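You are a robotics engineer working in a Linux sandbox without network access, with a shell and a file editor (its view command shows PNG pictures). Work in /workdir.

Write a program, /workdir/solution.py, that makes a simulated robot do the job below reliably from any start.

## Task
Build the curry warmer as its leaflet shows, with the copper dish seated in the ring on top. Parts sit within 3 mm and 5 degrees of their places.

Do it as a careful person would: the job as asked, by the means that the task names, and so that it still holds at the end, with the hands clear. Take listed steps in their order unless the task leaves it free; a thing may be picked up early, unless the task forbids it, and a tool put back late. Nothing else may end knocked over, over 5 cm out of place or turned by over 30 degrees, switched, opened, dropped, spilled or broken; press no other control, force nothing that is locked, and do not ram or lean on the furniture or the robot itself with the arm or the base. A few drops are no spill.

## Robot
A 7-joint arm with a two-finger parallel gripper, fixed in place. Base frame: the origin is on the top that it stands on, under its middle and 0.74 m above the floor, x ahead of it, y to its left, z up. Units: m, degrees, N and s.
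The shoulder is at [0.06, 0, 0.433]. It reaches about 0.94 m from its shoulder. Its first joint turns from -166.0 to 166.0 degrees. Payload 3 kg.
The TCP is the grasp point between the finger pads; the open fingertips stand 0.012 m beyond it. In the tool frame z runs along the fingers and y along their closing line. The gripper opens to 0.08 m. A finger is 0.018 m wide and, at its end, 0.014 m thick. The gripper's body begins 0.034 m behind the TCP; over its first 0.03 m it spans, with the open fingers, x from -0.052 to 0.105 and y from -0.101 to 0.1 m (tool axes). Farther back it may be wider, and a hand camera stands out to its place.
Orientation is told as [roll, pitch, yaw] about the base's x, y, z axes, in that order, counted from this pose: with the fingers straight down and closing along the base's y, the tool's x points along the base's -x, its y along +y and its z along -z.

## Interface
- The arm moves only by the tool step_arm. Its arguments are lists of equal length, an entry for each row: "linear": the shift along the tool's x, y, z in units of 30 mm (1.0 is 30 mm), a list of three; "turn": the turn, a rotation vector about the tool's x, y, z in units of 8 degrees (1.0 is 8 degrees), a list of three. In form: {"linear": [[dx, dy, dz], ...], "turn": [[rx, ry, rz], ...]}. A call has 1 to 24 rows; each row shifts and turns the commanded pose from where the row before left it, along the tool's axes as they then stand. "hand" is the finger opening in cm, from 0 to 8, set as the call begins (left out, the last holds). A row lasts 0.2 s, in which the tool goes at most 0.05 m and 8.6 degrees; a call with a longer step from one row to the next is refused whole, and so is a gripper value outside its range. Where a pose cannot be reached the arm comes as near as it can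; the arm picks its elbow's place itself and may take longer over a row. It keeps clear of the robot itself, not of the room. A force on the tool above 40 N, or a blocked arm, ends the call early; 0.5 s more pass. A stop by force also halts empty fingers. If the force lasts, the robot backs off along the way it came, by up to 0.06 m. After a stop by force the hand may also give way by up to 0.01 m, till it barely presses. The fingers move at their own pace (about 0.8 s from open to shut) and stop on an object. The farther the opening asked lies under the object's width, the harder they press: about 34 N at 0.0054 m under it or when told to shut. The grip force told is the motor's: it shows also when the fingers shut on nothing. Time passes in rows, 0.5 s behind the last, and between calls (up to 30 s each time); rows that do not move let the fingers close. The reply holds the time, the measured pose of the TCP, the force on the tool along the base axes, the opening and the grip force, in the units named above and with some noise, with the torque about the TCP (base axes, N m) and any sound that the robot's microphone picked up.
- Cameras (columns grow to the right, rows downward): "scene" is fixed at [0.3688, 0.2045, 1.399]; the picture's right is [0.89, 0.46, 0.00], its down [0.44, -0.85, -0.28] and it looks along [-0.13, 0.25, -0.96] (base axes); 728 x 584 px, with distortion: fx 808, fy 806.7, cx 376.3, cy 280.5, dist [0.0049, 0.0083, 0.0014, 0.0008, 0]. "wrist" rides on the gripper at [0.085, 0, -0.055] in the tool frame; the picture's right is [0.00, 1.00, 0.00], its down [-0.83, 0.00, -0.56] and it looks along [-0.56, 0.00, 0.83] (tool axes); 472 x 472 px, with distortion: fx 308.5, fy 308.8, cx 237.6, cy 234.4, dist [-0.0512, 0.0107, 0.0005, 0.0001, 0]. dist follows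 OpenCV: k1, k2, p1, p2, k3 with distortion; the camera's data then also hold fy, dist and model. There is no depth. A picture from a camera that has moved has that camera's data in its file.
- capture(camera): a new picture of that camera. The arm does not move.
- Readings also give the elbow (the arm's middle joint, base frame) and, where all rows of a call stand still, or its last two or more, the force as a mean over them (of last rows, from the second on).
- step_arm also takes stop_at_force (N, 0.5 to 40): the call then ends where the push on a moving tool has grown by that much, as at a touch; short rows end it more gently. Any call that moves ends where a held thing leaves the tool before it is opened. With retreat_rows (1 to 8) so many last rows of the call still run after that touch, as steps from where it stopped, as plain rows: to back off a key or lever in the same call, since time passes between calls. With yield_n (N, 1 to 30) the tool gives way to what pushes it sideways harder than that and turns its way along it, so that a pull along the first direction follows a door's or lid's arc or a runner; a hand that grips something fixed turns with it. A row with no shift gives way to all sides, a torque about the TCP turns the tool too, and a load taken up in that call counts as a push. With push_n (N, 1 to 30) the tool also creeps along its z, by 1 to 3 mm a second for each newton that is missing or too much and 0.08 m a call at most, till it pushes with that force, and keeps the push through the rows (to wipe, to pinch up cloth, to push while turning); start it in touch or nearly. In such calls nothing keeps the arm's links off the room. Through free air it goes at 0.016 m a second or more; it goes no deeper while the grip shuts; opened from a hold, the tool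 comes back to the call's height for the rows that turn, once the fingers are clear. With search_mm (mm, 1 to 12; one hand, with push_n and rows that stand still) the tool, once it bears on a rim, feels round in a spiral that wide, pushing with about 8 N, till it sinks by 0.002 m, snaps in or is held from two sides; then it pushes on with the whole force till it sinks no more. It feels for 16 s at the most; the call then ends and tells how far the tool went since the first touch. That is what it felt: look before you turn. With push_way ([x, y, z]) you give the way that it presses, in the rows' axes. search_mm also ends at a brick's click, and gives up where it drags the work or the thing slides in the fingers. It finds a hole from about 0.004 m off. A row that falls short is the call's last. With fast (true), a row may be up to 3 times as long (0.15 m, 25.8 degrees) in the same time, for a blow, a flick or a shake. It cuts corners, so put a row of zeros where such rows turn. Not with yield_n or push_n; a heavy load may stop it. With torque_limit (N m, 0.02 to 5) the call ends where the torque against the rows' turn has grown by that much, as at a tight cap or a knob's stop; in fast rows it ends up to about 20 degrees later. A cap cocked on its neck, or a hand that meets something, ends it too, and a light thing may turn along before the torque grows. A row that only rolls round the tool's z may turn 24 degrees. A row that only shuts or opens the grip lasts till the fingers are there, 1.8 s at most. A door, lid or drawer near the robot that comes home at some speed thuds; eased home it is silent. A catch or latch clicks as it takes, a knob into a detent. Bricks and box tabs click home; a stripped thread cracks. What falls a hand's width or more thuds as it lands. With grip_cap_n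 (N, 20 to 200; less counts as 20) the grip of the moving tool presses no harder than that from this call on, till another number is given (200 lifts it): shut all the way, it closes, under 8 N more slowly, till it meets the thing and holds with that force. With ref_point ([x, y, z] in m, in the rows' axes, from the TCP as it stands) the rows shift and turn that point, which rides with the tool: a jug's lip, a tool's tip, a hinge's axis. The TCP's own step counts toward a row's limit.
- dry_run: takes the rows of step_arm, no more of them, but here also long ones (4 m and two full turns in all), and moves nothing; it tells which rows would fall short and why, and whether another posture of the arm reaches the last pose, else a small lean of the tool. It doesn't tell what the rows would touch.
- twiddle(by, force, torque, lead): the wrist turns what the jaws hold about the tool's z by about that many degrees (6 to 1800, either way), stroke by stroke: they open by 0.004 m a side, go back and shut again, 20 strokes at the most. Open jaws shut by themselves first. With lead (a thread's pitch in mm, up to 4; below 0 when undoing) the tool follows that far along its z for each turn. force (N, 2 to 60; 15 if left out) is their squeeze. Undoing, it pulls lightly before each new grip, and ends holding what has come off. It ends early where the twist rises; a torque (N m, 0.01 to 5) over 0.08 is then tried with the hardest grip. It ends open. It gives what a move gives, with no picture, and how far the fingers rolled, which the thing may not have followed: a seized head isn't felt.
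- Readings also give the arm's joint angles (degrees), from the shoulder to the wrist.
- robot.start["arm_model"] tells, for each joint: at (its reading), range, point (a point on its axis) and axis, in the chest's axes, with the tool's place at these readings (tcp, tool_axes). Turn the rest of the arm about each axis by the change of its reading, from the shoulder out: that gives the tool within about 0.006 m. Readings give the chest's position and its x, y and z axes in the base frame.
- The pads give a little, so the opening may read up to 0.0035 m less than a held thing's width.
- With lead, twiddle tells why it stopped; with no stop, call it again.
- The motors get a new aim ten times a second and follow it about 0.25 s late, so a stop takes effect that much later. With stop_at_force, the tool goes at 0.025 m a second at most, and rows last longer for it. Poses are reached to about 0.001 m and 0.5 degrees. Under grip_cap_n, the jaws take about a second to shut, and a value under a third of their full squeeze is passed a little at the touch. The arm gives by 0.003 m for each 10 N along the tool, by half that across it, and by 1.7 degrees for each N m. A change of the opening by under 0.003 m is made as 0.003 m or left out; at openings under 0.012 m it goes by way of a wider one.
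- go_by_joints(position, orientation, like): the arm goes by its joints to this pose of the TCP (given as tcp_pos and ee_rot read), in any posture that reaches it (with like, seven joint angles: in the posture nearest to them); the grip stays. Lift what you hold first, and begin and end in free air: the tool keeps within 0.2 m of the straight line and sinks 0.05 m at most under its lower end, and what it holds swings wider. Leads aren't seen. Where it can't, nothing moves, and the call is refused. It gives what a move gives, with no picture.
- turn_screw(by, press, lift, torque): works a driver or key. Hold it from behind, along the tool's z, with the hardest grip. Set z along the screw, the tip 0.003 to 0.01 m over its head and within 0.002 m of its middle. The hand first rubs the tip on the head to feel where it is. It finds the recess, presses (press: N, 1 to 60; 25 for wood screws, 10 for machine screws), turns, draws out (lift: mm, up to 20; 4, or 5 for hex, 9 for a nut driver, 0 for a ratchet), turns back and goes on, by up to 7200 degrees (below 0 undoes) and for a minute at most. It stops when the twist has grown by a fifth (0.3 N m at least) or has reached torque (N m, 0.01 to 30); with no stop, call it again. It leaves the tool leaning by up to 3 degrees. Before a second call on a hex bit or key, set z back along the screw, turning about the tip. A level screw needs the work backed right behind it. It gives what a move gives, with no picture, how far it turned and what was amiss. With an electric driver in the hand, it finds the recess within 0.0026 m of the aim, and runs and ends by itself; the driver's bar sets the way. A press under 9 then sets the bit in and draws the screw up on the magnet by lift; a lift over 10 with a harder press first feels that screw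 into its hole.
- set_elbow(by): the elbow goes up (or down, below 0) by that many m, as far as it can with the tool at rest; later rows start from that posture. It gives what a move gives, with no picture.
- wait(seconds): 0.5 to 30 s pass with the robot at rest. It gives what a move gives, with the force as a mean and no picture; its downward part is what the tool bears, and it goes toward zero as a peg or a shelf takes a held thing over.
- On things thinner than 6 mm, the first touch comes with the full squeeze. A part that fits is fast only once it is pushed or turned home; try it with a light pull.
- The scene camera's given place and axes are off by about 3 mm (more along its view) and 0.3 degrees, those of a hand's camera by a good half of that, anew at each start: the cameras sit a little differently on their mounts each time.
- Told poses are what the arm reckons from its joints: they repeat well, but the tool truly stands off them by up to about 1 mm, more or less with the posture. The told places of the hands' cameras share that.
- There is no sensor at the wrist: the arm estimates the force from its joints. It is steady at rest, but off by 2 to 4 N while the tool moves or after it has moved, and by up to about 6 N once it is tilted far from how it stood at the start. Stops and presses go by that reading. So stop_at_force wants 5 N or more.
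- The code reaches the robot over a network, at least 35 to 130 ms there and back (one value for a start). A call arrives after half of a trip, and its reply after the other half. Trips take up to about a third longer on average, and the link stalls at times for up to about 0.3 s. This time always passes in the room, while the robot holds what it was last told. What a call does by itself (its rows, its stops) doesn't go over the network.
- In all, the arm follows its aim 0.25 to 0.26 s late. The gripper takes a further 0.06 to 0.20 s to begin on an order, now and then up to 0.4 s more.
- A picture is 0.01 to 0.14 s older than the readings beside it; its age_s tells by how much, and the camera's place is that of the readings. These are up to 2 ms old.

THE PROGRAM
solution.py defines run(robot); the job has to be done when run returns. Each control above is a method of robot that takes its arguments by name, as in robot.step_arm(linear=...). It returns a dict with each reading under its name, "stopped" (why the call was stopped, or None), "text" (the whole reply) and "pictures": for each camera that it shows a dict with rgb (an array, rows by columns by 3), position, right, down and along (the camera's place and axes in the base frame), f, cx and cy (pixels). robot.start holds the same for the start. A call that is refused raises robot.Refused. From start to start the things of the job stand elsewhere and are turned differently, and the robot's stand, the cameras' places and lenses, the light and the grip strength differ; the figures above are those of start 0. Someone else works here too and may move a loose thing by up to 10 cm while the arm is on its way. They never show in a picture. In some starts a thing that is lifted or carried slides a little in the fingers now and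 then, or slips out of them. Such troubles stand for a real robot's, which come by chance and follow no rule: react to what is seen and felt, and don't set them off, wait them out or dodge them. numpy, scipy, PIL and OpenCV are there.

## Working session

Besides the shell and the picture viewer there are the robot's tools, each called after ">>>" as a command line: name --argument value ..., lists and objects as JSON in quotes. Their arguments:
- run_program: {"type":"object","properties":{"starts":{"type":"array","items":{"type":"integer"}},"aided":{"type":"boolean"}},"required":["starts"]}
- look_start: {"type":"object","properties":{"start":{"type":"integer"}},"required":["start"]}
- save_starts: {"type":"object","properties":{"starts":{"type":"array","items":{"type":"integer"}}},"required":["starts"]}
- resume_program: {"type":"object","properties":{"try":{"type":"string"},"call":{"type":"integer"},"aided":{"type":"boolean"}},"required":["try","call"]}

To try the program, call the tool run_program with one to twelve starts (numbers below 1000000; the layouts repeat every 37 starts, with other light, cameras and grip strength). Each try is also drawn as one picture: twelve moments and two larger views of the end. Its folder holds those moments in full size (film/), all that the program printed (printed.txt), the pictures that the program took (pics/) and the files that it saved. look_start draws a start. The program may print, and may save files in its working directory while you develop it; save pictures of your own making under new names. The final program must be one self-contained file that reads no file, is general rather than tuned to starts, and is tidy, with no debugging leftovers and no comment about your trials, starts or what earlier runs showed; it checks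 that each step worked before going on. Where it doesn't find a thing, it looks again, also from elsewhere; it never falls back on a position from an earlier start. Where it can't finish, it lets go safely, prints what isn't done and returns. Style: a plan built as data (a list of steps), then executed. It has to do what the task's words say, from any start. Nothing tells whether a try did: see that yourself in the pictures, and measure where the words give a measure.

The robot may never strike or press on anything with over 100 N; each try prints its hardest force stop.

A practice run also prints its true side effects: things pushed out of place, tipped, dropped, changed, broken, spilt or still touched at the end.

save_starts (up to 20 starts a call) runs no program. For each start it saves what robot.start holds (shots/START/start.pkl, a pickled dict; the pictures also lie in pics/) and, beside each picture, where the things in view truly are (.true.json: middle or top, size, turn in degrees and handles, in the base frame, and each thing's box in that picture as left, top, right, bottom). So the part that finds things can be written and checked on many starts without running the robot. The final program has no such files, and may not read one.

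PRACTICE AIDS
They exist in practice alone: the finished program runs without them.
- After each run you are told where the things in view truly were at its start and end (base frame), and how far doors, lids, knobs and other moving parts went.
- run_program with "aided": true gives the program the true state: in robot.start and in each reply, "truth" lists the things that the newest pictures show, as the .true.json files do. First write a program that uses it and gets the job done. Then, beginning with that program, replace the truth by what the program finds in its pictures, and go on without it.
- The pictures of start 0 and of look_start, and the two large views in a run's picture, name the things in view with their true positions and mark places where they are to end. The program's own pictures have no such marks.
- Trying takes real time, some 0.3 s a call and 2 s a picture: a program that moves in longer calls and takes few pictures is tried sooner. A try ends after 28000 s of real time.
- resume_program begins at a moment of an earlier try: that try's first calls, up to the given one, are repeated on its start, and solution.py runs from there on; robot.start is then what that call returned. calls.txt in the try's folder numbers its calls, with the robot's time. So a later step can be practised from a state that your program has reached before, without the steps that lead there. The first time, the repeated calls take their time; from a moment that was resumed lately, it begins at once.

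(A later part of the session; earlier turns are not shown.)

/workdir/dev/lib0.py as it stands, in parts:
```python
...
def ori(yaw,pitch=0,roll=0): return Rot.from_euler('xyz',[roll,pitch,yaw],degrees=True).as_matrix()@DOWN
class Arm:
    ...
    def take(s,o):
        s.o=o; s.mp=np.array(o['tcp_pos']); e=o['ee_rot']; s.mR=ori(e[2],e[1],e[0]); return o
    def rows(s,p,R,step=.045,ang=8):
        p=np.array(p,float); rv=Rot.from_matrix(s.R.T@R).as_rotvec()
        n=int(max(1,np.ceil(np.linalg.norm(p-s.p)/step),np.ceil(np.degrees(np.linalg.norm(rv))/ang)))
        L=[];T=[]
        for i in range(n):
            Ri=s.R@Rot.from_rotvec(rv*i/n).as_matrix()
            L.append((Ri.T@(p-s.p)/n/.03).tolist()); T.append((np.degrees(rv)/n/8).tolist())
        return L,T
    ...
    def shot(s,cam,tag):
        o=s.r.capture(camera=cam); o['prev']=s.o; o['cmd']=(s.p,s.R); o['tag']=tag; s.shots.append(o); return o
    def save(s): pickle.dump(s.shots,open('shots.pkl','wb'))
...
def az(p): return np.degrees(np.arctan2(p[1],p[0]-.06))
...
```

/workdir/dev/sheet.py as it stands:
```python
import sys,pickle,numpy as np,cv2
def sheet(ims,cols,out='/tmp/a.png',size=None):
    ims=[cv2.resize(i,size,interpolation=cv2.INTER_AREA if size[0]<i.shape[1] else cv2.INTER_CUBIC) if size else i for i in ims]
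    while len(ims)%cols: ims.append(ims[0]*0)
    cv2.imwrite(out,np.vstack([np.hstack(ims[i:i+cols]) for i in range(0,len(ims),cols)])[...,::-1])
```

View /tmp/a.png

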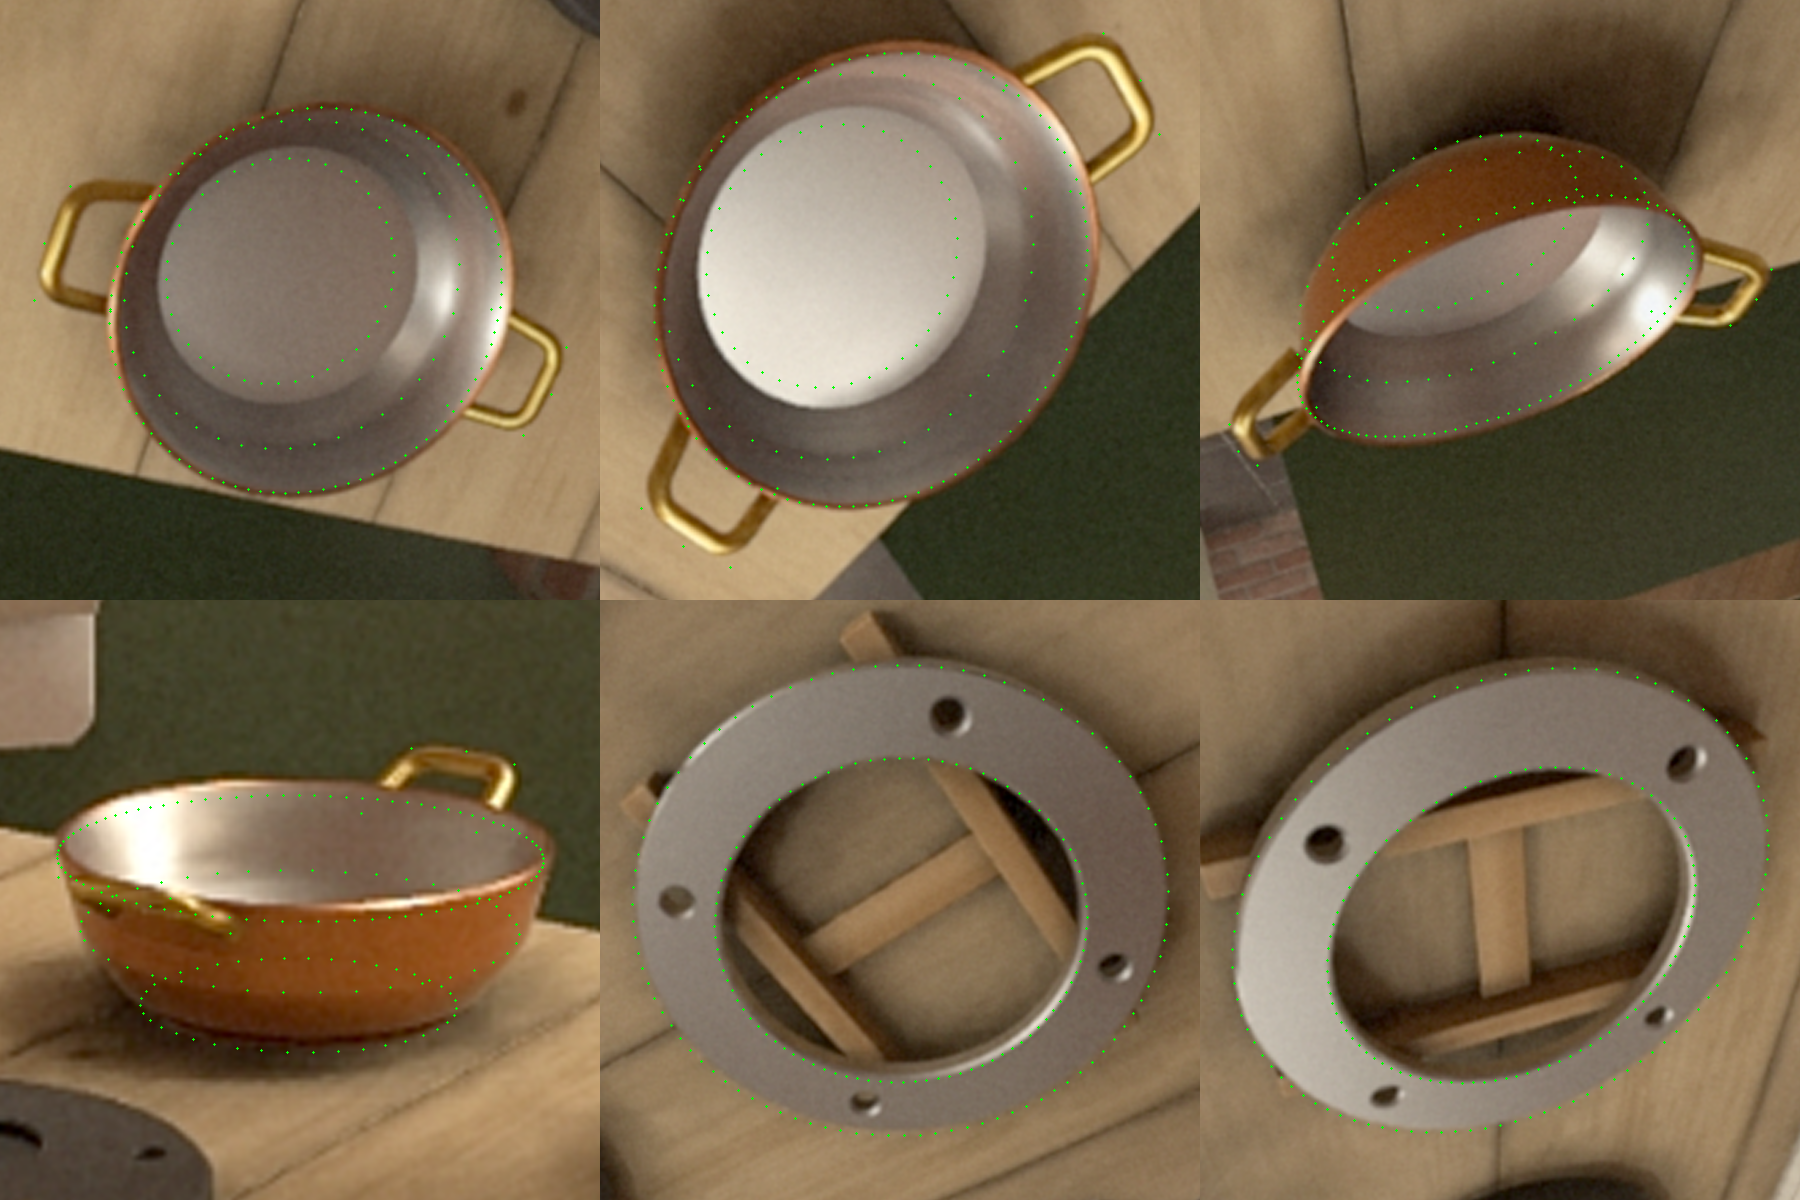

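```bash
cd /workdir; cat >> dev/lib0.py <<'E'
STD={'stopped','text','time_s','tcp_pos','ee_rot','contact_force','ft_torque','opening','grasp_force','joint angles','elbow',"joints allow a turn about the tool's z of",'chest position','chest axes','truth','pictures'}
class Arm2(Arm):
    def log(s,tag):
        o=s.o; print(tag,np.round(s.p,4),'e',np.round((s.mp-s.p)*1e3,1),np.round(Rot.from_matrix(s.mR@s.R.T).as_rotvec(degrees=True),2),o['stopped'] or '','F',o['contact_force'],o['ft_torque'],o['opening'],o['grasp_force'],np.round(o['joint angles']).astype(int),o['time_s'],{k:v for k,v in o.items() if k not in STD} or '')
    def go(s,p,R=None,step=.045,**k):
        R=s.R if R is None else R
        L,T=s.rows(p,R,step)
        for i in range(0,len(L),24):
            s.take(s.r.step_arm(linear=L[i:i+24],turn=T[i:i+24],**k))
            if s.o['stopped']: break
        s.p=np.array(p,float); s.R=R; s.log('go')
        if s.o['stopped']: s.still(); s.p=s.mp
    def still(s,n=1,**k):
        s.take(s.r.step_arm(linear=[[0,0,0]]*n,turn=[[0,0,0]]*n,**k)); s.log('  still')
    def up(s,z,**k): s.go([*s.p[:2],z],**k)
    def both(s,tag): s.still(); s.shot('wrist',tag); o=s.shot('scene',tag); return o
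    def tr(s,o,name): print('   TRUE',[(t['centre'],t['yaw'],t['tilt']) for t in o['truth'] if t['name']==name])
def u(a): return np.array([np.cos(np.radians(a)),np.sin(np.radians(a))])
E
cat dev/lib0.py - > solution.py <<'E'
def run(robot):
    a=Arm2(robot)
    try: job(a,robot)
    finally: a.save()
def job(a,robot):
    b=np.array([.4656,.3852]); by=-63.55
    for t,sg in (([.087,.288],1),([.333,.089],-1)):
        print('TEA'); R=ori(az(t)+(70 if sg>0 else 0))
        a.go([*t,.17],R,hand=6); a.up(.05); a.still(); a.still(); a.shot('wrist','tea0'); a.up(.0135,step=.02); a.still(hand=0,grip_cap_n=20); a.both('tea1')
        a.up(.13,step=.02); q=b+sg*.027*u(by); a.go([*q,.13],ori(by+180)); a.up(.045); a.tr(a.both('tea2'),'red tealight')
        a.up(.02,step=.003,stop_at_force=6); a.still(hand=5); a.up(.17); a.tr(a.both('tea3'),'red tealight')
    for i,t in enumerate([[.406,.2345],[.3625,.2295],[.319,.224],[.275,.2185]]):
        print('POST'); pit=[0,0,20,35][i]
        a.go([*t,.17],ori(7,pit),hand=4); a.up(.11); a.still(); a.shot('wrist','post0'); a.up(.064,step=.02); a.still(); a.shot('wrist','post1'); a.still(hand=0,grip_cap_n=200); a.shot('wrist','post2')
        a.up(.08,step=.004); a.up(.16); q=b+.064*u(by+45+90*i); a.go([*q,.16],ori(40,pit)); a.up(.08); a.tr(a.both('post3'),'brass post')
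        a.up(.058,step=.002,stop_at_force=6); a.shot('wrist','post4')
        a.still(3,push_n=10,search_mm=3,push_way=(a.R.T@[0,0,-1]).tolist()); a.p=a.mp; a.still()
        a.still(hand=3); a.up(.17); a.tr(a.both('post5'),'brass post')
    print('RING'); r=np.array([.2378,.378]); g=r+.064*u(4-90)
    a.go([*g,.17],ori(4),hand=4.5); a.up(.06); a.both('ring0'); a.up(.018,step=.02); a.still(); a.shot('wrist','ring1'); a.still(hand=0); a.shot('wrist','ring2')
    a.up(.04,step=.005); a.tr(a.both('ring3'),'top ring'); a.up(.13); y=by+90; g=b+.064*u(y-90); a.go([*g,.13],ori(y),step=.03); a.up(.1); a.tr(a.both('ring4'),'top ring')
    a.up(.075,step=.002,stop_at_force=8); a.tr(a.both('ring5'),'top ring'); a.still(hand=4); a.up(.18); a.tr(a.both('ring6'),'top ring')
    print('DISH'); d=np.array([.6825,.291]); g=d+.0715*u(179)
    a.go([*g,.18],ori(89,0,-14),hand=3.5); a.up(.09); a.both('dish0'); a.up(.041,step=.01); a.still(); a.shot('wrist','dish1'); a.still(hand=0); a.tr(a.both('dish2'),'copper curry dish')
    a.up(.06,step=.005); a.tr(a.both('dish3'),'copper curry dish'); a.up(.17); y=by+180; g=b+.0715*u(y+90); a.go([*g,.17],ori(y,0,-14),step=.03); a.up(.145); a.tr(a.both('dish4'),'copper curry dish')
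    a.up(.11,step=.002,stop_at_force=8); a.tr(a.both('dish5'),'copper curry dish'); a.still(hand=3); a.up(.22); a.tr(a.both('dish6'),'copper curry dish')
E
```

```text
(no output)
```

>>> run_program --starts '[3]' --aided true

```text
start 3: the program ran to its end; ended at 255 s after 209 calls; force stops 1, the hardest at 50 N; side effects: none; picture: runs/007_start3/film.png
truly, at the start (base frame, m): warmer base middle [0.466, 0.386, 0.009], turned -64.0 degrees; brass post middle [0.275, 0.219, 0.047], turned 7.0 degrees; brass post middle [0.319, 0.225, 0.047], turned 7.0 degrees; brass post middle [0.363, 0.23, 0.047], turned 7.0 degrees; brass post middle [0.406, 0.235, 0.047], turned 7.0 degrees; red tealight middle [0.087, 0.288, 0.008], turned 174.0 degrees; red tealight middle [0.333, 0.089, 0.008], turned 42.0 degrees; top ring middle [0.238, 0.379, 0.018], turned 4.0 degrees; copper curry dish middle [0.683, 0.292, 0.032], turned 89.0 degrees; post holder middle [0.341, 0.227, 0.009], turned 7.0 degrees; ring rest middle [0.238, 0.379, 0.007], turned 4.0 degrees; curry warmer leaflet middle [0.45, 0.629, 0.133], turned 0.0 degrees
truly, at the end (base frame, m): warmer base middle [0.466, 0.386, 0.009], turned -64.0 degrees; brass post middle [0.446, 0.324, 0.047], turned 54.0 degrees; brass post middle [0.406, 0.234, 0.047], turned 6.0 degrees; red tealight middle [0.087, 0.288, 0.008], turned 174.0 degrees; red tealight middle [0.333, 0.089, 0.008], turned 42.0 degrees; top ring middle [0.468, 0.383, 0.084], turned 25.0 degrees; copper curry dish middle [0.466, 0.386, 0.117], turned 115.0 degrees; post holder middle [0.341, 0.227, 0.009], turned 6.0 degrees; ring rest middle [0.239, 0.379, 0.007], turned 3.0 degrees; curry warmer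 leaflet middle [0.45, 0.629, 0.133], turned 0.0 degrees
5 {'stops so far': '1, the hardest at 50 N'}
go [0.4016 0.3534 0.17  ] e [-2.   1.2  0.9] [-1.71 -1.05 -1.25]  F [1.7, 0.3, -4.1] [-0.16, 0.47, 0.13] 0.0032 30.2 [ -84  -28  142  142   51    8 -103] 245.7 {'stops so far': '1, the hardest at 50 N'}
go [0.4016 0.3534 0.145 ] e [-1.3  0.1  1.3] [-1.62 -1.01 -1.35]  F [1.9, -1.5, -3.7] [0.02, 0.55, 0.13] 0.0032 29.9 [ -92  -31  150  140   56    6 -108] 246.5 {'stops so far': '1, the hardest at 50 N'}
  still [0.4016 0.3534 0.145 ] e [-1.5  0.1  1.5] [-1.62 -1.01 -1.25]  F [1.9, -1.3, -3.7] [0.05, 0.56, 0.12] 0.0032 30.0 [ -92  -31  150  140   56    6 -108] 247.3 {'mean force': [1.91, -1.33, -3.61], 'stops so far': '1, the hardest at 50 N'}
   TRUE [([0.463, 0.391, 0.129], 115.0, 2)]
go [0.4016 0.3534 0.11  ] e [-1.3  1.1 26.3] [-0.65 -1.65 -1.24] stopped in row 9: the force on the tool changed by as much as was asked; the commanded pose now lies on the row's line, as far along as the tool got F [1.1, 0.7, -1.9] [0.17, 0.29, 0.08] 0.0032 30.1 [ -89  -34  149  137   71    7 -120] 250.0 {'stops so far': '1, the hardest at 50 N', 'stopped in row 9': "the force on the tool changed by as much as was asked; the commanded pose now lies on the row's line, as far along as the tool got"}
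  still [0.4016 0.3534 0.11  ] e [-1.   0.6 26.7] [-0.87 -1.42 -1.24]  F [1.2, -0.7, -0.1] [0.22, 0.35, 0.11] 0.0032 30.6 [ -88  -34  148  137   70    7 -119] 250.8 {'mean force': [2.2, -0.29, -0.24], 'stops so far': '1, the hardest at 50 N'}
  still [0.4006 0.354  0.1367] e [-0.1  0.1  0. ] [-0.91 -1.33 -1.24]  F [1.3, -0.7, 0.4] [0.25, 0.31, 0.07] 0.0032 29.7 [ -88  -34  148  137   70    7 -119] 251.6 {'mean force': [1.32, -0.71, 0.4], 'stops so far': '1, the hardest at 50 N'}
   TRUE [([0.463, 0.392, 0.122], 115.0, 2)]
  still [0.4006 0.354  0.1367] e [ 0.   0.  -1.3] [-1.53 -0.96 -1.25]  F [1.1, 0.2, 0.0] [-0.02, 0.33, 0.01] 0.0301 0.1 [ -87  -35  147  137   68    8 -117] 252.9 {'mean force': [1.28, -0.09, 0.37], 'stops so far': '1, the hardest at 50 N'}
go [0.4006 0.354  0.22  ] e [-1.9  1.9 -1.6] [-1.49 -0.83 -1.25]  F [2.2, -0.6, -0.7] [0.03, 0.14, 0.08] 0.0301 0.1 [ -66  -26  122  144   48   16 -100] 253.9 {'stops so far': '1, the hardest at 50 N'}
  still [0.4006 0.354  0.22  ] e [-1.6  2.2 -2. ] [-1.44 -0.92 -1.25]  F [1.9, -0.6, -0.9] [0.04, 0.1, 0.08] 0.0301 0.0 [ -66  -26  122  144   48   16 -100] 254.7 {'mean force': [1.9, -0.54, -0.87], 'stops so far': '1, the hardest at 50 N'}
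   TRUE [([0.466, 0.386, 0.117], 115.0, 14)]
```

```bash
cd /workdir; sed -E "s/'stops so far': '[^']*'//; s/'mean force': [^]]*\]//; s/\{[, ]*\}//; s/, 'stopped in row.*//; s/ +/ /g" runs/007_start3/printed.txt > /tmp/p.txt; head -52 /tmp/p.txt | cut -c1-420
```

```text
TEA
go [0.087 0.288 0.17 ] e [0.2 0.1 0.2] [ 0. -0.22 0.06] F [2.8, -0.2, 1.5] [-0.01, 0.48, -0.09] 0.0598 0.1 [ 7 -3 85 174 24 7 -86] 4.9 
go [0.087 0.288 0.05 ] e [-0.3 0. 50.4] [ 0.05 -0.13 0.06] F [1.6, -0.2, -2.1] [0.0, 0.35, 0.06] 0.0598 0.1 [ -53 -25 158 158 96 9 -144] 7.5 {'out of reach, approached as far as the arm can': "row 2 (row 2: the arm would meet the robot's body; short by 0.01 m and 0.0 degrees)"}
 still [0.087 0.288 0.05 ] e [-0.1 -0.2 50.5] [ 0.05 -0.13 -0.04] F [1.6, -0.2, -1.8] [-0.01, 0.35, 0.05] 0.0598 0.0 [ -53 -25 158 158 96 9 -144] 8.4 
 still [0.087 0.288 0.05 ] e [-0.1 -0.1 50.5] [ 0.05 -0.13 -0.04] F [1.6, -0.2, -1.8] [0.0, 0.34, 0.04] 0.0598 0.1 [ -53 -25 158 158 96 9 -144] 9.2 
go [0.087 0.288 0.0135] e [-0.1 -0.4 67.4] [ 0.05 -0.13 -0.04] F [2.5, 0.1, 1.2] [-0.03, 0.41, -0.08] 0.0598 0.1 [ -60 -29 164 154 104 8 -153] 10.6 {'out of reach, approached as far as the arm can': "row 2 (row 2: the arm would meet the robot's body; short by 0.017 m and 0.0 degrees)"}
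 still [0.087 0.288 0.0135] e [-0.1 -0.4 67.2] [-0.04 -0.09 -0.04] F [2.6, 0.1, 1.3] [-0.01, 0.4, -0.07] 0.0 0.3 [ -60 -29 164 154 104 8 -153] 13.4 
 still [0.087 0.288 0.0135] e [-0.1 -0.4 67.2] [-0.04 -0.09 -0.04] F [2.6, 0.2, 1.3] [-0.03, 0.42, -0.1] 0.0 0.1 [ -60 -29 164 154 104 8 -153] 14.2 
go [0.087 0.288 0.13 ] e [ 0.3 -0.2 67.5] [-0.13 -0.05 -0.14] F [1.6, -0.2, -0.5] [0.01, 0.37, -0.06] 0.0 0.2 [ 32 -16 68 172 48 21 -102] 16.6 
go [0.4776 0.361 0.13 ] e [-0. 0.2 67.4] [-0.27 0.31 -0.15] F [1.5, -0.6, 0.9] [0.08, 0.07, 0.11] 0.0 0.2 [ 1 29 38 125 -31 36 -54] 19.4 
go [0.4776 0.361 0.045 ] e [-0.2 0.5 67.5] [-0.22 0.22 -0.05] F [0.0, -1.8, 0.1] [0.09, 0.1, 0.17] 0.0 0.2 [ 9 40 29 121 -41 29 -48] 20.6 
 still [0.4776 0.361 0.045 ] e [-0. 0.3 67.7] [-0.18 0.13 -0.05] F [0.0, -1.7, 0.3] [0.09, 0.09, 0.17] 0.0 0.4 [ 9 40 29 121 -41 29 -48] 21.4 
 TRUE [([0.333, 0.089, 0.008], 42.0, 0)]
go [0.4776 0.361 0.02 ] e [-0.1 0.4 67. ] [-0.18 0.13 -0.05] F [2.2, -0.8, 0.4] [0.14, 0.22, 0.01] 0.0 0.1 [ 11 44 26 120 -43 27 -46] 23.9 
 still [0.4776 0.361 0.02 ] e [-0.1 0.4 67. ] [-0.18 0.13 -0.05] F [2.1, -0.8, 0.4] [0.14, 0.23, 0.01] 0.0497 0.0 [ 11 43 26 120 -43 27 -46] 25.1 
go [0.4776 0.361 0.17 ] e [ 0.2 -0. 67.5] [-0.09 -0.04 -0.05] F [2.6, 0.1, -0.3] [0.08, 0.34, 0.12] 0.0497 0.1 [ -2 24 42 126 -26 39 -58] 26.5 
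 still [0.4776 0.361 0.17 ] e [ 0.4 0.3 67. ] [-0.09 -0.04 -0.05] F [2.3, -0.4, -0.8] [0.15, 0.32, 0.14] 0.0497 0.0 [ -2 24 42 126 -26 39 -58] 27.3 
 TRUE [([0.333, 0.089, 0.008], 42.0, 0)]
TEA
go [0.333 0.089 0.17 ] e [-0.2 -0.1 66.9] [-0.06 0.19 -0.06] F [1.4, -0.7, -0.3] [0.0, 0.29, 0.03] 0.0595 0.0 [-20 -28 52 174 43 33 -28] 30.9 
go [0.333 0.089 0.05 ] e [ 0.4 0.6 67.1] [-0.16 -0.16 0.04] F [2.0, -0.3, -0.1] [0.13, 0.3, -0.11] 0.0595 0.1 [-72 -44 118 162 98 38 -64] 32.9 
 still [0.333 0.089 0.05 ] e [ 0.2 0.4 67.2] [-0.16 -0.16 0.04] F [1.9, -0.3, 0.4] [0.18, 0.32, -0.1] 0.0595 0.0 [-72 -44 118 162 98 38 -64] 33.7 
 still [0.333 0.089 0.05 ] e [ 0.2 0.5 67.2] [-0.16 -0.16 0.04] F [1.9, -0.3, 0.3] [0.16, 0.3, -0.11] 0.0595 0.0 [-72 -44 118 162 98 38 -64] 34.5 
go [0.333 0.089 0.0135] e [ 0.7 1.1 67.1] [-0.16 -0.16 0.04] F [0.9, -1.3, 0.9] [0.1, 0.25, 0.07] 0.0595 0.0 [-78 -51 126 158 107 40 -68] 36.4 
 still [0.333 0.089 0.0135] e [ 0.2 0. 67.5] [-0.16 -0.16 0.04] F [2.3, 0.2, -0.3] [-0.06, 0.48, 0.01] 0.0 10.4 [-78 -51 126 158 107 40 -68] 40.1 
 still [0.333 0.089 0.0135] e [ 0.2 0.1 67.5] [-0.16 -0.16 0.04] F [2.2, 0.2, -0.2] [-0.08, 0.48, 0.01] 0.0 10.3 [-78 -51 126 158 107 40 -68] 40.9 
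go [0.333 0.089 0.13 ] e [-0.4 0.3 67.6] [-0.16 -0.16 0.04] F [2.3, -2.2, -0.8] [0.28, 0.37, -0.1] 0.0 10.8 [-46 -38 87 169 74 40 -48] 43.0 
go [0.4536 0.4094 0.13 ] e [ 1.1 0. 67.2] [-0.31 0.18 0.25] F [2.2, -1.7, -0.2] [0.32, 0.46, -0.07] 0.0 9.8 [ -78 -44 123 119 52 47 -104] 46.2 
go [0.4536 0.4094 0.045 ] e [-0.2 0.5 67.1] [-0.09 0.18 0.05] F [0.9, -1.0, 1.6] [0.11, 0.14, -0.04] 0.0 10.0 [ -85 -52 133 116 61 42 -109] 47.1 
 still [0.4536 0.4094 0.045 ] e [-0.5 0.4 67.2] [-0.09 0.18 0.05] F [0.4, -0.7, 1.5] [0.1, 0.11, -0.03] 0.0 10.0 [ -85 -52 133 116 61 42 -109] 47.9 
 TRUE [([0.087, 0.288, 0.008], 174.0, 0), ([0.333, 0.089, 0.008], 42.0, 0)]
go [0.4536 0.4094 0.02 ] e [ 0.8 0.4 66.7] [-0.09 0.18 0.05] F [2.4, -0.4, 1.7] [0.06, 0.37, -0.07] 0.0 10.5 [ -87 -55 135 114 64 40 -110] 50.5 
 still [0.4536 0.4094 0.02 ] e [-0.1 0.2 66.6] [-0.09 0.18 0.05] F [2.2, 0.3, 1.8] [0.04, 0.36, -0.13] 0.05 0.0 [ -87 -55 136 114 64 40 -110] 51.9 
go [0.4536 0.4094 0.17 ] e [-0.4 0.2 67.5] [-0.04 0.09 0.05] F [1.6, -1.1, 1.3] [0.05, 0.2, 0.03] 0.05 0.0 [ -74 -40 118 120 48 50 -102] 53.3 
 still [0.4536 0.4094 0.17 ] e [-0.1 0. 66.9] [-0.09 0.18 0.05] F [1.5, -0.6, 1.8] [0.02, 0.17, 0.04] 0.05 0.1 [ -74 -40 118 120 48 50 -102] 54.1 
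 TRUE [([0.087, 0.288, 0.008], 174.0, 0), ([0.333, 0.089, 0.008], 42.0, 0)]
POST
go [0.406 0.2345 0.17 ] e [ 0.3 0.2 67.1] [ 0.32 -0.16 0. ] F [1.4, -1.8, 1.5] [0.29, 0.16, -0.21] 0.0399 0.0 [-52 -47 93 148 66 53 -18] 57.7 
go [0.406 0.2345 0.11 ] e [ 0.2 0.5 66.7] [ 0.21 -0.07 0.2 ] F [2.4, -1.0, 1.4] [0.19, 0.45, -0.02] 0.0399 0.1 [-62 -48 107 146 74 47 -22] 58.7 
 still [0.406 0.2345 0.11 ] e [ 0.1 0.5 67.1] [ 0.21 -0.07 0.2 ] F [2.1, -1.0, 1.5] [0.19, 0.42, 0.0] 0.0399 0.0 [-62 -48 107 146 74 47 -22] 59.5 
go [0.406 0.2345 0.064 ] e [ 0.4 0.2 66.6] [ 0.21 -0.07 0.2 ] F [1.4, -0.7, 0.8] [-0.03, 0.38, -0.16] 0.0399 0.0 [-69 -52 116 143 83 45 -27] 60.8 
 still [0.406 0.2345 0.064 ] e [ 0.3 0.3 67. ] [ 0.21 -0.07 0.2 ] F [1.5, -0.7, 0.8] [-0.02, 0.4, -0.15] 0.0399 0.1 [-69 -52 116 143 83 45 -27] 61.6 
 still [0.406 0.2345 0.064 ] e [ 0.3 0.3 66.9] [ 0.21 -0.07 0.2 ] F [1.4, -0.6, 0.7] [-0.03, 0.41, -0.15] 0.0 22.9 [-69 -52 116 143 83 45 -27] 63.1 
go [0.406 0.2345 0.08 ] e [ 0.1 0.2 67.2] [ 0.21 -0.07 0.2 ] F [0.8, -0.7, 0.0] [-0.14, 0.27, -0.05] 0.0 23.3 [-66 -50 113 144 80 46 -25] 64.6 
go [0.406 0.2345 0.16 ] e [ 0.3 0.4 67.4] [ 0.22 -0.17 0.2 ] F [1.8, 0.9, 1.2] [-0.01, 0.36, 0.11] 0.0 22.8 [-54 -46 95 147 67 52 -18] 65.6 
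go [0.5263 0.3648 0.16 ] e [ 0.3 -0. 66.8] [ 0.14 -0.01 0.1 ] F [2.0, -2.0, -0.8] [0.21, 0.26, -0.19] 0.0 23.5 [-82 -51 114 114 58 57 -38] 67.3 
go [0.5263 0.3648 0.08 ] e [ 0.6 0.3 67.2] [ 0.14 -0.01 0.1 ] F [-0.1, -0.5, -0.3] [-0.05, 0.28, 0.09] 0.0 23.0 [-87 -58 122 112 65 52 -41] 68.3 
 still [0.5263 0.3648 0.08 ] e [ 0.4 -0.1 67.1] [ 0.21 -0.09 0.1 ] F [-0.2, -1.1, 0.1] [0.01, 0.28, 0.09] 0.0 23.0 [-87 -58 122 112 65 52 -41] 69.1 
 TRUE [([0.275, 0.219, 0.047], 7.0, 0), ([0.319, 0.225, 0.047], 7.0, 0), ([0.363, 0.23, 0.047], 7.0, 0), ([0.406, 0.235, 0.047], 7.0, 0)]
go [0.5263 0.3648 0.058 ] e [ 0.5 -0. 66.8] [ 0.21 -0.09 0.1 ] F [1.2, 0.5, -0.8] [-0.03, 0.29, -0.06] 0.0 23.8 [-89 -60 125 111 67 50 -42] 72.1 
 still [0.5263 0.3648 0.058 ] e [ 0.2 0.3 -13. ] [ 0.14 -0.01 0.1 ] F [1.2, -0.8, 0.5] [0.16, 0.16, -0.04] 0.0 23.1 [-94 -68 132 105 74 46 -44] 84.8 
 still [0.5265 0.3651 0.045 ] e [0. 0. 0.] [ 0.14 -0.01 0.1 ] F [1.0, -0.8, 0.4] [0.16, 0.16, -0.01] 0.0 23.1 [-94 -68 132 105 74 46 -44] 85.6 
```

```bash
cd /workdir/dev; python3 -c "
from sheet import *
S=pickle.load(open('../runs/007_start3/shots.pkl','rb'))
W=[]
for s in S:
  if 'wrist' in s['pictures']:
    im=s['pictures']['wrist']['rgb'].copy(); cv2.putText(im,s['tag'],(5,30),0,1.1,(0,255,0),2); W.append(im)
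sheet(W,9,size=(220,220))"
```

```text
(no output)
```

View /tmp/a.png

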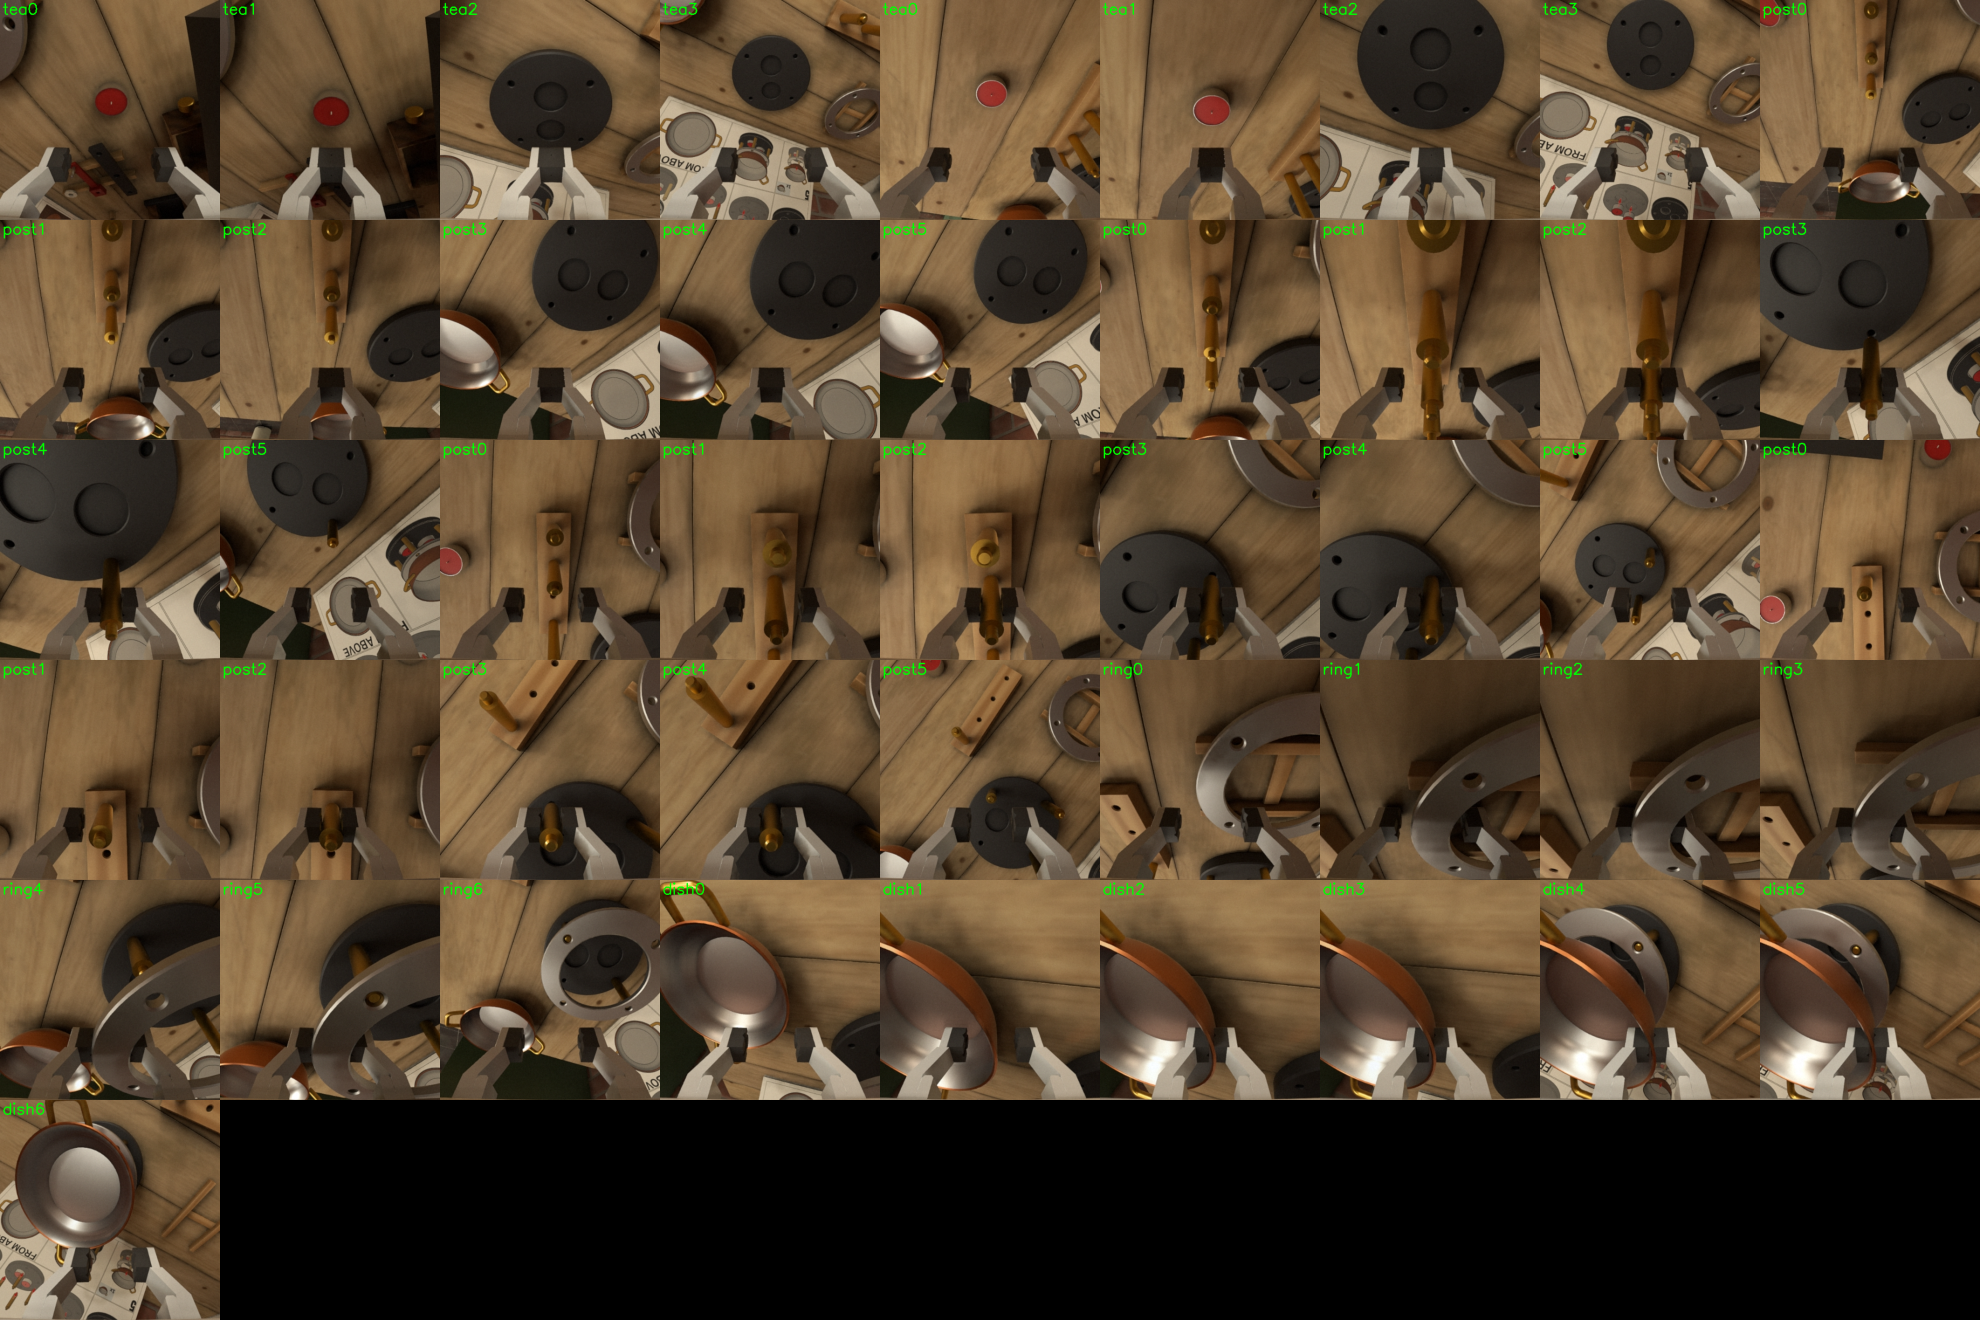

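```bash
cd /workdir; sed -E "s/: the force on the tool changed.*tool got//; s/\[[-0-9 ]{18,}\]//" /tmp/p.txt | awk 'NR>56' | cut -c1-200 | awk '/^POST/{n++} n==1||n==3||/RING/{print}' | head -82
```

```text
POST
go [0.3625 0.2295 0.17 ] e [-0.1 -0.3 -0.2] [ 0.21 -0.08 -0.1 ] F [-0.3, -1.2, -0.4] [0.26, 0.1, 0.03] 0.0399 0.0  90.6 
go [0.3625 0.2295 0.11 ] e [-0.4 -0.3 -0.3] [ 0.09 0.11 -0. ] F [2.3, -0.9, -0.2] [0.31, 0.31, 0.07] 0.0399 0.1  91.6 
 still [0.3625 0.2295 0.11 ] e [-0.3 -0.3 -0.2] [ 0.09 0.11 -0. ] F [2.2, -0.7, -0.4] [0.31, 0.28, 0.09] 0.0399 0.0  92.4 
go [0.3625 0.2295 0.064 ] e [ 0. -0.1 0.1] [ 0.07 0.21 -0. ] F [1.8, 0.0, 1.5] [0.02, 0.26, 0.06] 0.0399 0.0  93.7 
 still [0.3625 0.2295 0.064 ] e [ 0. -0.1 0.1] [ 0.09 0.11 -0. ] F [1.9, 0.0, 1.4] [-0.01, 0.25, 0.09] 0.0399 0.0  94.5 
 still [0.3625 0.2295 0.064 ] e [ 0. -0.1 0. ] [ 0.07 0.21 -0. ] F [1.6, 0.1, 1.6] [0.0, 0.25, 0.06] 0.014 30.4  96.0 
go [0.3625 0.2295 0.08 ] e [0.2 0. 0.7] [ 0.09 0.11 -0. ] F [2.5, 0.6, 0.0] [0.13, 0.26, 0.0] 0.014 29.5  97.5 
go [0.3625 0.2295 0.16 ] e [ 0.1 -0.7 0.4] [ 0.07 0.21 -0. ] F [0.6, -1.8, 0.0] [0.1, 0.13, -0.14] 0.014 29.6  98.5 
go [0.486 0.4459 0.16 ] e [ 0.3 0.3 -0.3] [ 0. 0. -0.1] F [1.2, -1.2, -0.3] [0.08, 0.17, 0.04] 0.014 30.0  100.3 
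go [0.486 0.4459 0.08 ] e [-0.1 0.1 0. ] [ 0.06 -0.08 -0.1 ] F [2.7, -0.3, 1.8] [0.01, 0.35, 0.12] 0.014 30.0  101.3 
 still [0.486 0.4459 0.08 ] e [-0.4 -0.2 0.4] [ 0.14 -0.01 -0.1 ] F [2.1, 0.6, 1.2] [-0.08, 0.3, 0.06] 0.014 29.9  102.1 
 TRUE [([0.275, 0.219, 0.047], 7.0, 0), ([0.319, 0.224, 0.047], 7.0, 0), ([0.486, 0.446, 0.063], 40.0, 0), ([0.406, 0.235, 0.047], 7.0, 0)]
go [0.486 0.4459 0.058 ] e [-0.3 0.1 5.9] [ 0.06 -0.08 -0.1 ] stopped in row 11"}
 still [0.486 0.4459 0.058 ] e [-0.3 0.1 5.9] [ 0.06 -0.08 -0.1 ] F [1.7, -0.2, 1.9] [-0.01, 0.32, 0.02] 0.014 30.2  105.8 
 still [0.4857 0.446 0.0639] e [-1. -1.5 -1.4] [ 0.21 -0.09 0.4 ] F [1.1, 4.2, 9.3] [-0.12, 0.19, 0.05] 0.0136 30.0  122.9 {, 'the tool went since the first touch': [-0.0014, -0.0019, -0.0012]}
 still [0.4847 0.4445 0.0625] e [0. 0. 0.] [ 0.28 -0.02 0.4 ] F [1.0, 4.2, 9.2] [-0.11, 0.19, 0.06] 0.0136 29.9  123.7 
 still [0.4847 0.4445 0.0625] e [ 0. -0.1 -0.1] [ 0.28 -0.02 0.4 ] F [1.3, 0.6, -0.8] [-0.22, 0.18, 0.03] 0.0294 0.0  125.1 
go [0.4847 0.4445 0.17 ] e [-1. -2.3 -4.6] [-0.15 -0.13 -0.1 ] F [0.4, 0.9, 0.1] [0.0, 0.16, 0.09] 0.0294 0.0  126.5 
 still [0.4847 0.4445 0.17 ] e [-1. -2.6 -4.8] [-0.23 -0.19 -0.1 ] F [0.6, 0.5, -0.4] [0.03, 0.14, 0.08] 0.0294 0.2  127.3 
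 TRUE [([0.275, 0.219, 0.047], 7.0, 0), ([0.319, 0.224, 0.047], 7.0, 0), ([0.486, 0.446, 0.047], 55.0, 0), ([0.406, 0.235, 0.047], 7.0, 0)]
POST
go [0.275 0.2185 0.17 ] e [-1.7 3.4 0. ] [-1.04 -0.32 -0.16] F [-0.7, -0.1, 0.4] [-0.05, -0.08, 0.05] 0.0395 0.0  167.9 
go [0.275 0.2185 0.11 ] e [-1.2 2.2 0.1] [-0.97 -0.21 -0.21] F [2.8, 1.0, 1.6] [-0.07, 0.46, 0.24] 0.0395 0.1  168.9 
 still [0.275 0.2185 0.11 ] e [-1.2 2.3 0.2] [-1.04 -0.32 -0.16] F [2.4, 0.8, 1.5] [-0.05, 0.41, 0.2] 0.0395 0.1  169.7 
go [0.275 0.2185 0.064 ] e [-0.6 1.7 -0.6] [-1.05 -0.22 -0.16] F [0.4, -0.7, 2.2] [0.07, -0.02, 0.08] 0.0395 0.0  171.0 
 still [0.275 0.2185 0.064 ] e [-0.5 1.9 -0.2] [-1.04 -0.32 -0.16] F [0.4, -0.6, 2.2] [0.05, -0.02, 0.07] 0.0395 0.2  171.8 
 still [0.275 0.2185 0.064 ] e [-0.7 1.6 0.2] [-0.94 -0.41 -0.11] F [0.1, 0.1, 2.3] [0.08, -0.08, 0.1] 0.0136 30.3  173.0 
go [0.275 0.2185 0.08 ] e [-0.6 2.3 0.7] [-1.04 -0.32 -0.16] F [1.4, -0.4, -0.5] [0.08, 0.13, -0.19] 0.0136 30.2  174.5 
go [0.275 0.2185 0.16 ] e [-1.4 2.9 0.3] [-1.03 -0.42 -0.16] F [0.9, -1.3, 1.1] [0.11, 0.14, -0.01] 0.0136 30.0  175.5 
go [0.4452 0.3245 0.16 ] e [ 0.1 2.6 -0.2] [-1.33 -0.32 -0.13] F [-1.1, -0.9, 0.1] [0.19, 0.09, -0.1] 0.0136 30.7  177.1 
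go [0.4452 0.3245 0.08 ] e [ 0.3 1. -0.5] [-1.07 -0.5 -0.19] F [-1.2, -2.8, -1.5] [0.15, 0.07, -0.12] 0.0136 29.7  178.1 
 still [0.4452 0.3245 0.08 ] e [ 0.1 1.1 -0.2] [-1.07 -0.5 -0.19] F [-0.6, -2.1, -1.1] [0.12, 0.1, -0.11] 0.0136 29.5  178.9 
 TRUE [([0.447, 0.326, 0.063], 48.0, 2), ([0.405, 0.406, 0.047], 56.0, 0), ([0.406, 0.234, 0.047], 6.0, 0)]
go [0.4452 0.3245 0.058 ] e [-0.2 0.7 6.2] [-1.07 -0.5 -0.19] stopped in row 10"}
 still [0.4452 0.3245 0.058 ] e [-0.2 0.7 6.2] [-1.07 -0.5 -0.19] F [-1.4, -1.3, 2.0] [0.14, -0.01, -0.09] 0.0136 30.3  182.6 
 still [0.445 0.3252 0.0642] e [ 2.1 2.2 -0.8] [-1.15 -0.66 -1.48] F [-4.0, 0.9, 6.1] [0.39, 0.13, -0.03] 0.0136 29.7  199.7 {, 'the tool went since the first touch': [0.0019, 0.0019, -0.0007]}
 still [0.4471 0.3274 0.0634] e [ 0. -0.1 0. ] [-1.21 -0.72 -1.42] F [-3.9, 0.9, 6.1] [0.39, 0.15, -0.03] 0.0136 30.2  200.5 
 still [0.4471 0.3274 0.0634] e [ 0. -0.2 -0.1] [-1.15 -0.66 -1.48] F [-0.7, -1.0, 0.4] [0.3, 0.04, -0.03] 0.0294 0.0  202.3 
go [0.4471 0.3274 0.17 ] e [-1.7 1.1 -2.3] [-1.47 -1.31 -1.02] F [-0.1, -1.1, 1.2] [0.1, 0.22, 0.04] 0.0294 0.0  203.5 
 still [0.4471 0.3274 0.17 ] e [-1.7 1.4 -2.5] [-1.6 -1.28 -0.97] F [-0.8, -1.3, 0.5] [0.14, 0.24, 0.03] 0.0294 0.0  204.3 
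 TRUE [([0.445, 0.325, 0.047], 53.0, 0), ([0.405, 0.406, 0.047], 56.0, 0), ([0.486, 0.446, 0.047], 55.0, 0), ([0.406, 0.234, 0.047], 6.0, 0)]
RING
go [0.2423 0.3142 0.17 ] e [-1.9 5.4 -5.6] [-1.33 -1.18 -1.31] F [0.2, -1.5, 0.9] [0.2, 0.18, -0.08] 0.0444 0.1  206.8 
go [0.2423 0.3142 0.06 ] e [-0.3 2.1 -5.9] [-1.45 -0.89 -1.11] F [0.7, 1.0, 0.3] [-0.02, 0.28, 0.08] 0.0444 0.1  208.2 
 still [0.2423 0.3142 0.06 ] e [-0.2 2.1 -5.9] [-1.45 -0.89 -1.11] F [0.7, 1.1, 0.2] [-0.02, 0.27, 0.07] 0.0444 0.0  208.9 
go [0.2423 0.3142 0.018 ] e [ 0.9 1.2 -4.7] [-1.35 -0.88 -1.11] stopped in row 3: the force on the tool passed its limit at 50 N (the readings are from after the stop); the commanded pose is now the m
 still [0.2423 0.3142 0.018 ] e [ 1. 1.2 -4.6] [-1.45 -0.89 -1.11] F [1.0, -1.0, 1.7] [0.05, 0.24, 0.1] 0.0444 0.0  211.4 
 still [0.2433 0.3154 0.0134] e [0. 0. 0.] [-1.45 -0.89 -1.11] F [1.3, -1.0, 1.5] [0.0, 0.22, 0.08] 0.0444 0.0  212.2 
 still [0.2433 0.3154 0.0134] e [ 0. 0. -0.1] [-1.45 -0.89 -1.11] F [1.3, -0.1, 0.8] [-0.16, 0.25, 0.08] 0.0245 29.8  214.0 
go [0.2433 0.3154 0.04 ] e [ 0.1 0.4 -0.5] [-1.65 -0.9 -1.11] F [1.4, -0.1, -1.9] [-0.12, 0.24, 0.05] 0.0245 30.2  215.9 
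 still [0.2433 0.3154 0.04 ] e [ 0.1 0.5 -0.7] [-1.65 -0.9 -1.11] F [1.4, -0.1, -1.7] [-0.12, 0.23, 0.03] 0.0245 29.3  216.7 
 TRUE [([0.24, 0.38, 0.041], 2.0, 2)]
go [0.2433 0.3154 0.13 ] e [-2.2 2.3 -0.1] [-1.65 -0.9 -1.11] F [2.5, -0.7, -3.3] [-0.02, 0.37, -0.13] 0.0245 30.6  217.9 
go [0.4941 0.3279 0.13 ] e [-1.9 -1.4 3.7] [-1.26 -1.06 -1.06] F [1.5, 0.0, -1.4] [-0.14, 0.11, -0.07] 0.0245 30.1  221.1 
go [0.4941 0.3279 0.1 ] e [-1.5 -2. 3.4] [-1.49 -1.06 -1.15] F [-0.5, 0.0, -1.2] [-0.09, -0.01, -0.07] 0.0245 29.7  221.9 
 still [0.4941 0.3279 0.1 ] e [-0.9 -2.2 3.9] [-1.49 -1.06 -1.05] F [1.0, -0.2, -1.6] [-0.05, 0.14, -0.11] 0.0245 30.1  223.4 
 TRUE [([0.466, 0.383, 0.105], 24.0, 3)]
go [0.4941 0.3279 0.075 ] e [-0.4 -2.5 4.8] [-0.77 -0.93 -1.15] F [-0.5, -2.3, 1.1] [0.55, 0.09, -0.11] 0.0245 29.8  226.8 
 still [0.4941 0.3279 0.075 ] e [-0.4 -2.4 4.9] [-0.77 -0.93 -1.15] F [-0.5, -2.5, 1.0] [0.54, 0.08, -0.11] 0.0245 29.9  227.6 
 TRUE [([0.467, 0.383, 0.085], 24.0, 2)]
 still [0.4941 0.3279 0.075 ] e [-0.4 -3.3 3.6] [-1.27 -1.06 -1.16] F [0.1, -0.1, -1.0] [0.03, 0.2, -0.03] 0.0395 0.0  228.8 
go [0.4941 0.3279 0.18 ] e [-3. 0. 3.8] [-1.27 -1.06 -1.16] F [0.8, 1.0, -0.6] [-0.08, 0.11, 0.12] 0.0395 0.0  230.0 
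 still [0.4941 0.3279 0.18 ] e [-2.6 0. 3.3] [-1.27 -1.06 -1.16] F [1.1, 1.1, -0.7] [-0.07, 0.17, 0.12] 0.0395 0.0  230.8 
 TRUE [([0.468, 0.383, 0.084], 25.0, 6)]
DISH
go [0.611 0.2922 0.18 ] e [-3.1 -1.6 6.7] [-1.43 -1.06 -0.99] F [0.7, -1.2, -1.1] [0.09, 0.09, -0.03] 0.0347 0.1  233.2 
go [0.611 0.2922 0.09 ] e [-0.8 -4.8 6.4] [-1.43 -1.06 -1.19] F [-0.4, -0.4, -0.8] [-0.02, -0.1, -0.15] 0.0347 0.0  234.2 
 still [0.611 0.2922 0.09 ] e [-1.1 -5.1 6.4] [-1.33 -1.06 -1.19] F [-0.2, -0.7, -0.7] [0.02, -0.05, -0.11] 0.0347 0.1  235.0 
go [0.611 0.2922 0.041 ] e [-1.1 -6.3 6.6] [-1.43 -1.06 -1.29] F [-0.7, 0.3, -0.5] [-0.14, -0.01, 0.02] 0.0347 0.1  236.8 
 still [0.611 0.2922 0.041 ] e [-1.2 -6.1 6.9] [-1.33 -1.06 -1.19] F [-0.6, 0.4, -0.5] [-0.13, 0.01, 0.02] 0.0347 0.1  237.6 
 still [0.611 0.2922 0.041 ] e [-1.4 -5.9 6.7] [-1.33 -1.06 -1.09] F [-0.8, 0.8, -0.8] [0.0, 0.07, 0.14] 0.0032 30.1  238.9 
 still [0.611 0.2922 0.041 ] e [-1.3 -6. 6.7] [-1.33 -1.06 -1.09] F [-1.0, 0.2, -0.7] [-0.08, 0.01, 0.06] 0.0032 30.3  239.7 
 TRUE [([0.683, 0.291, 0.032], 88.0, 0)]
go [0.611 0.2922 0.06 ] e [-1.7 -5.1 6.2] [-1.42 -0.56 -1.19] F [0.5, -2.0, -4.1] [0.23, 0.19, 0.06] 0.0032 29.9  241.3 
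 still [0.611 0.2922 0.06 ] e [-1.6 -5.2 6.1] [-1.42 -0.56 -1.19] F [0.5, -2.0, -4.2] [0.23, 0.18, 0.06] 0.0032 30.2  242.1 
 TRUE [([0.683, 0.292, 0.05], 88.0, 1)]
go [0.611 0.2922 0.17 ] e [-3.7 -3.4 6. ] [-1.42 -0.56 -1.19] F [1.2, 0.1, -4.8] [-0.1, 0.32, -0.06] 0.0032 29.9  243.5 
go [0.4016 0.3534 0.17 ] e [-2. 1.2 0.9] [-1.71 -1.05 -1.25] F [1.7, 0.3, -4.1] [-0.16, 0.47, 0.13] 0.0032 30.2  245.7 
go [0.4016 0.3534 0.145 ] e [-1.3 0.1 1.3] [-1.62 -1.01 -1.35] F [1.9, -1.5, -3.7] [0.02, 0.55, 0.13] 0.0032 29.9  246.5 
 still [0.4016 0.3534 0.145 ] e [-1.5 0.1 1.5] [-1.62 -1.01 -1.25] F [1.9, -1.3, -3.7] [0.05, 0.56, 0.12] 0.0032 30.0  247.3 
 TRUE [([0.463, 0.391, 0.129], 115.0, 2)]
```

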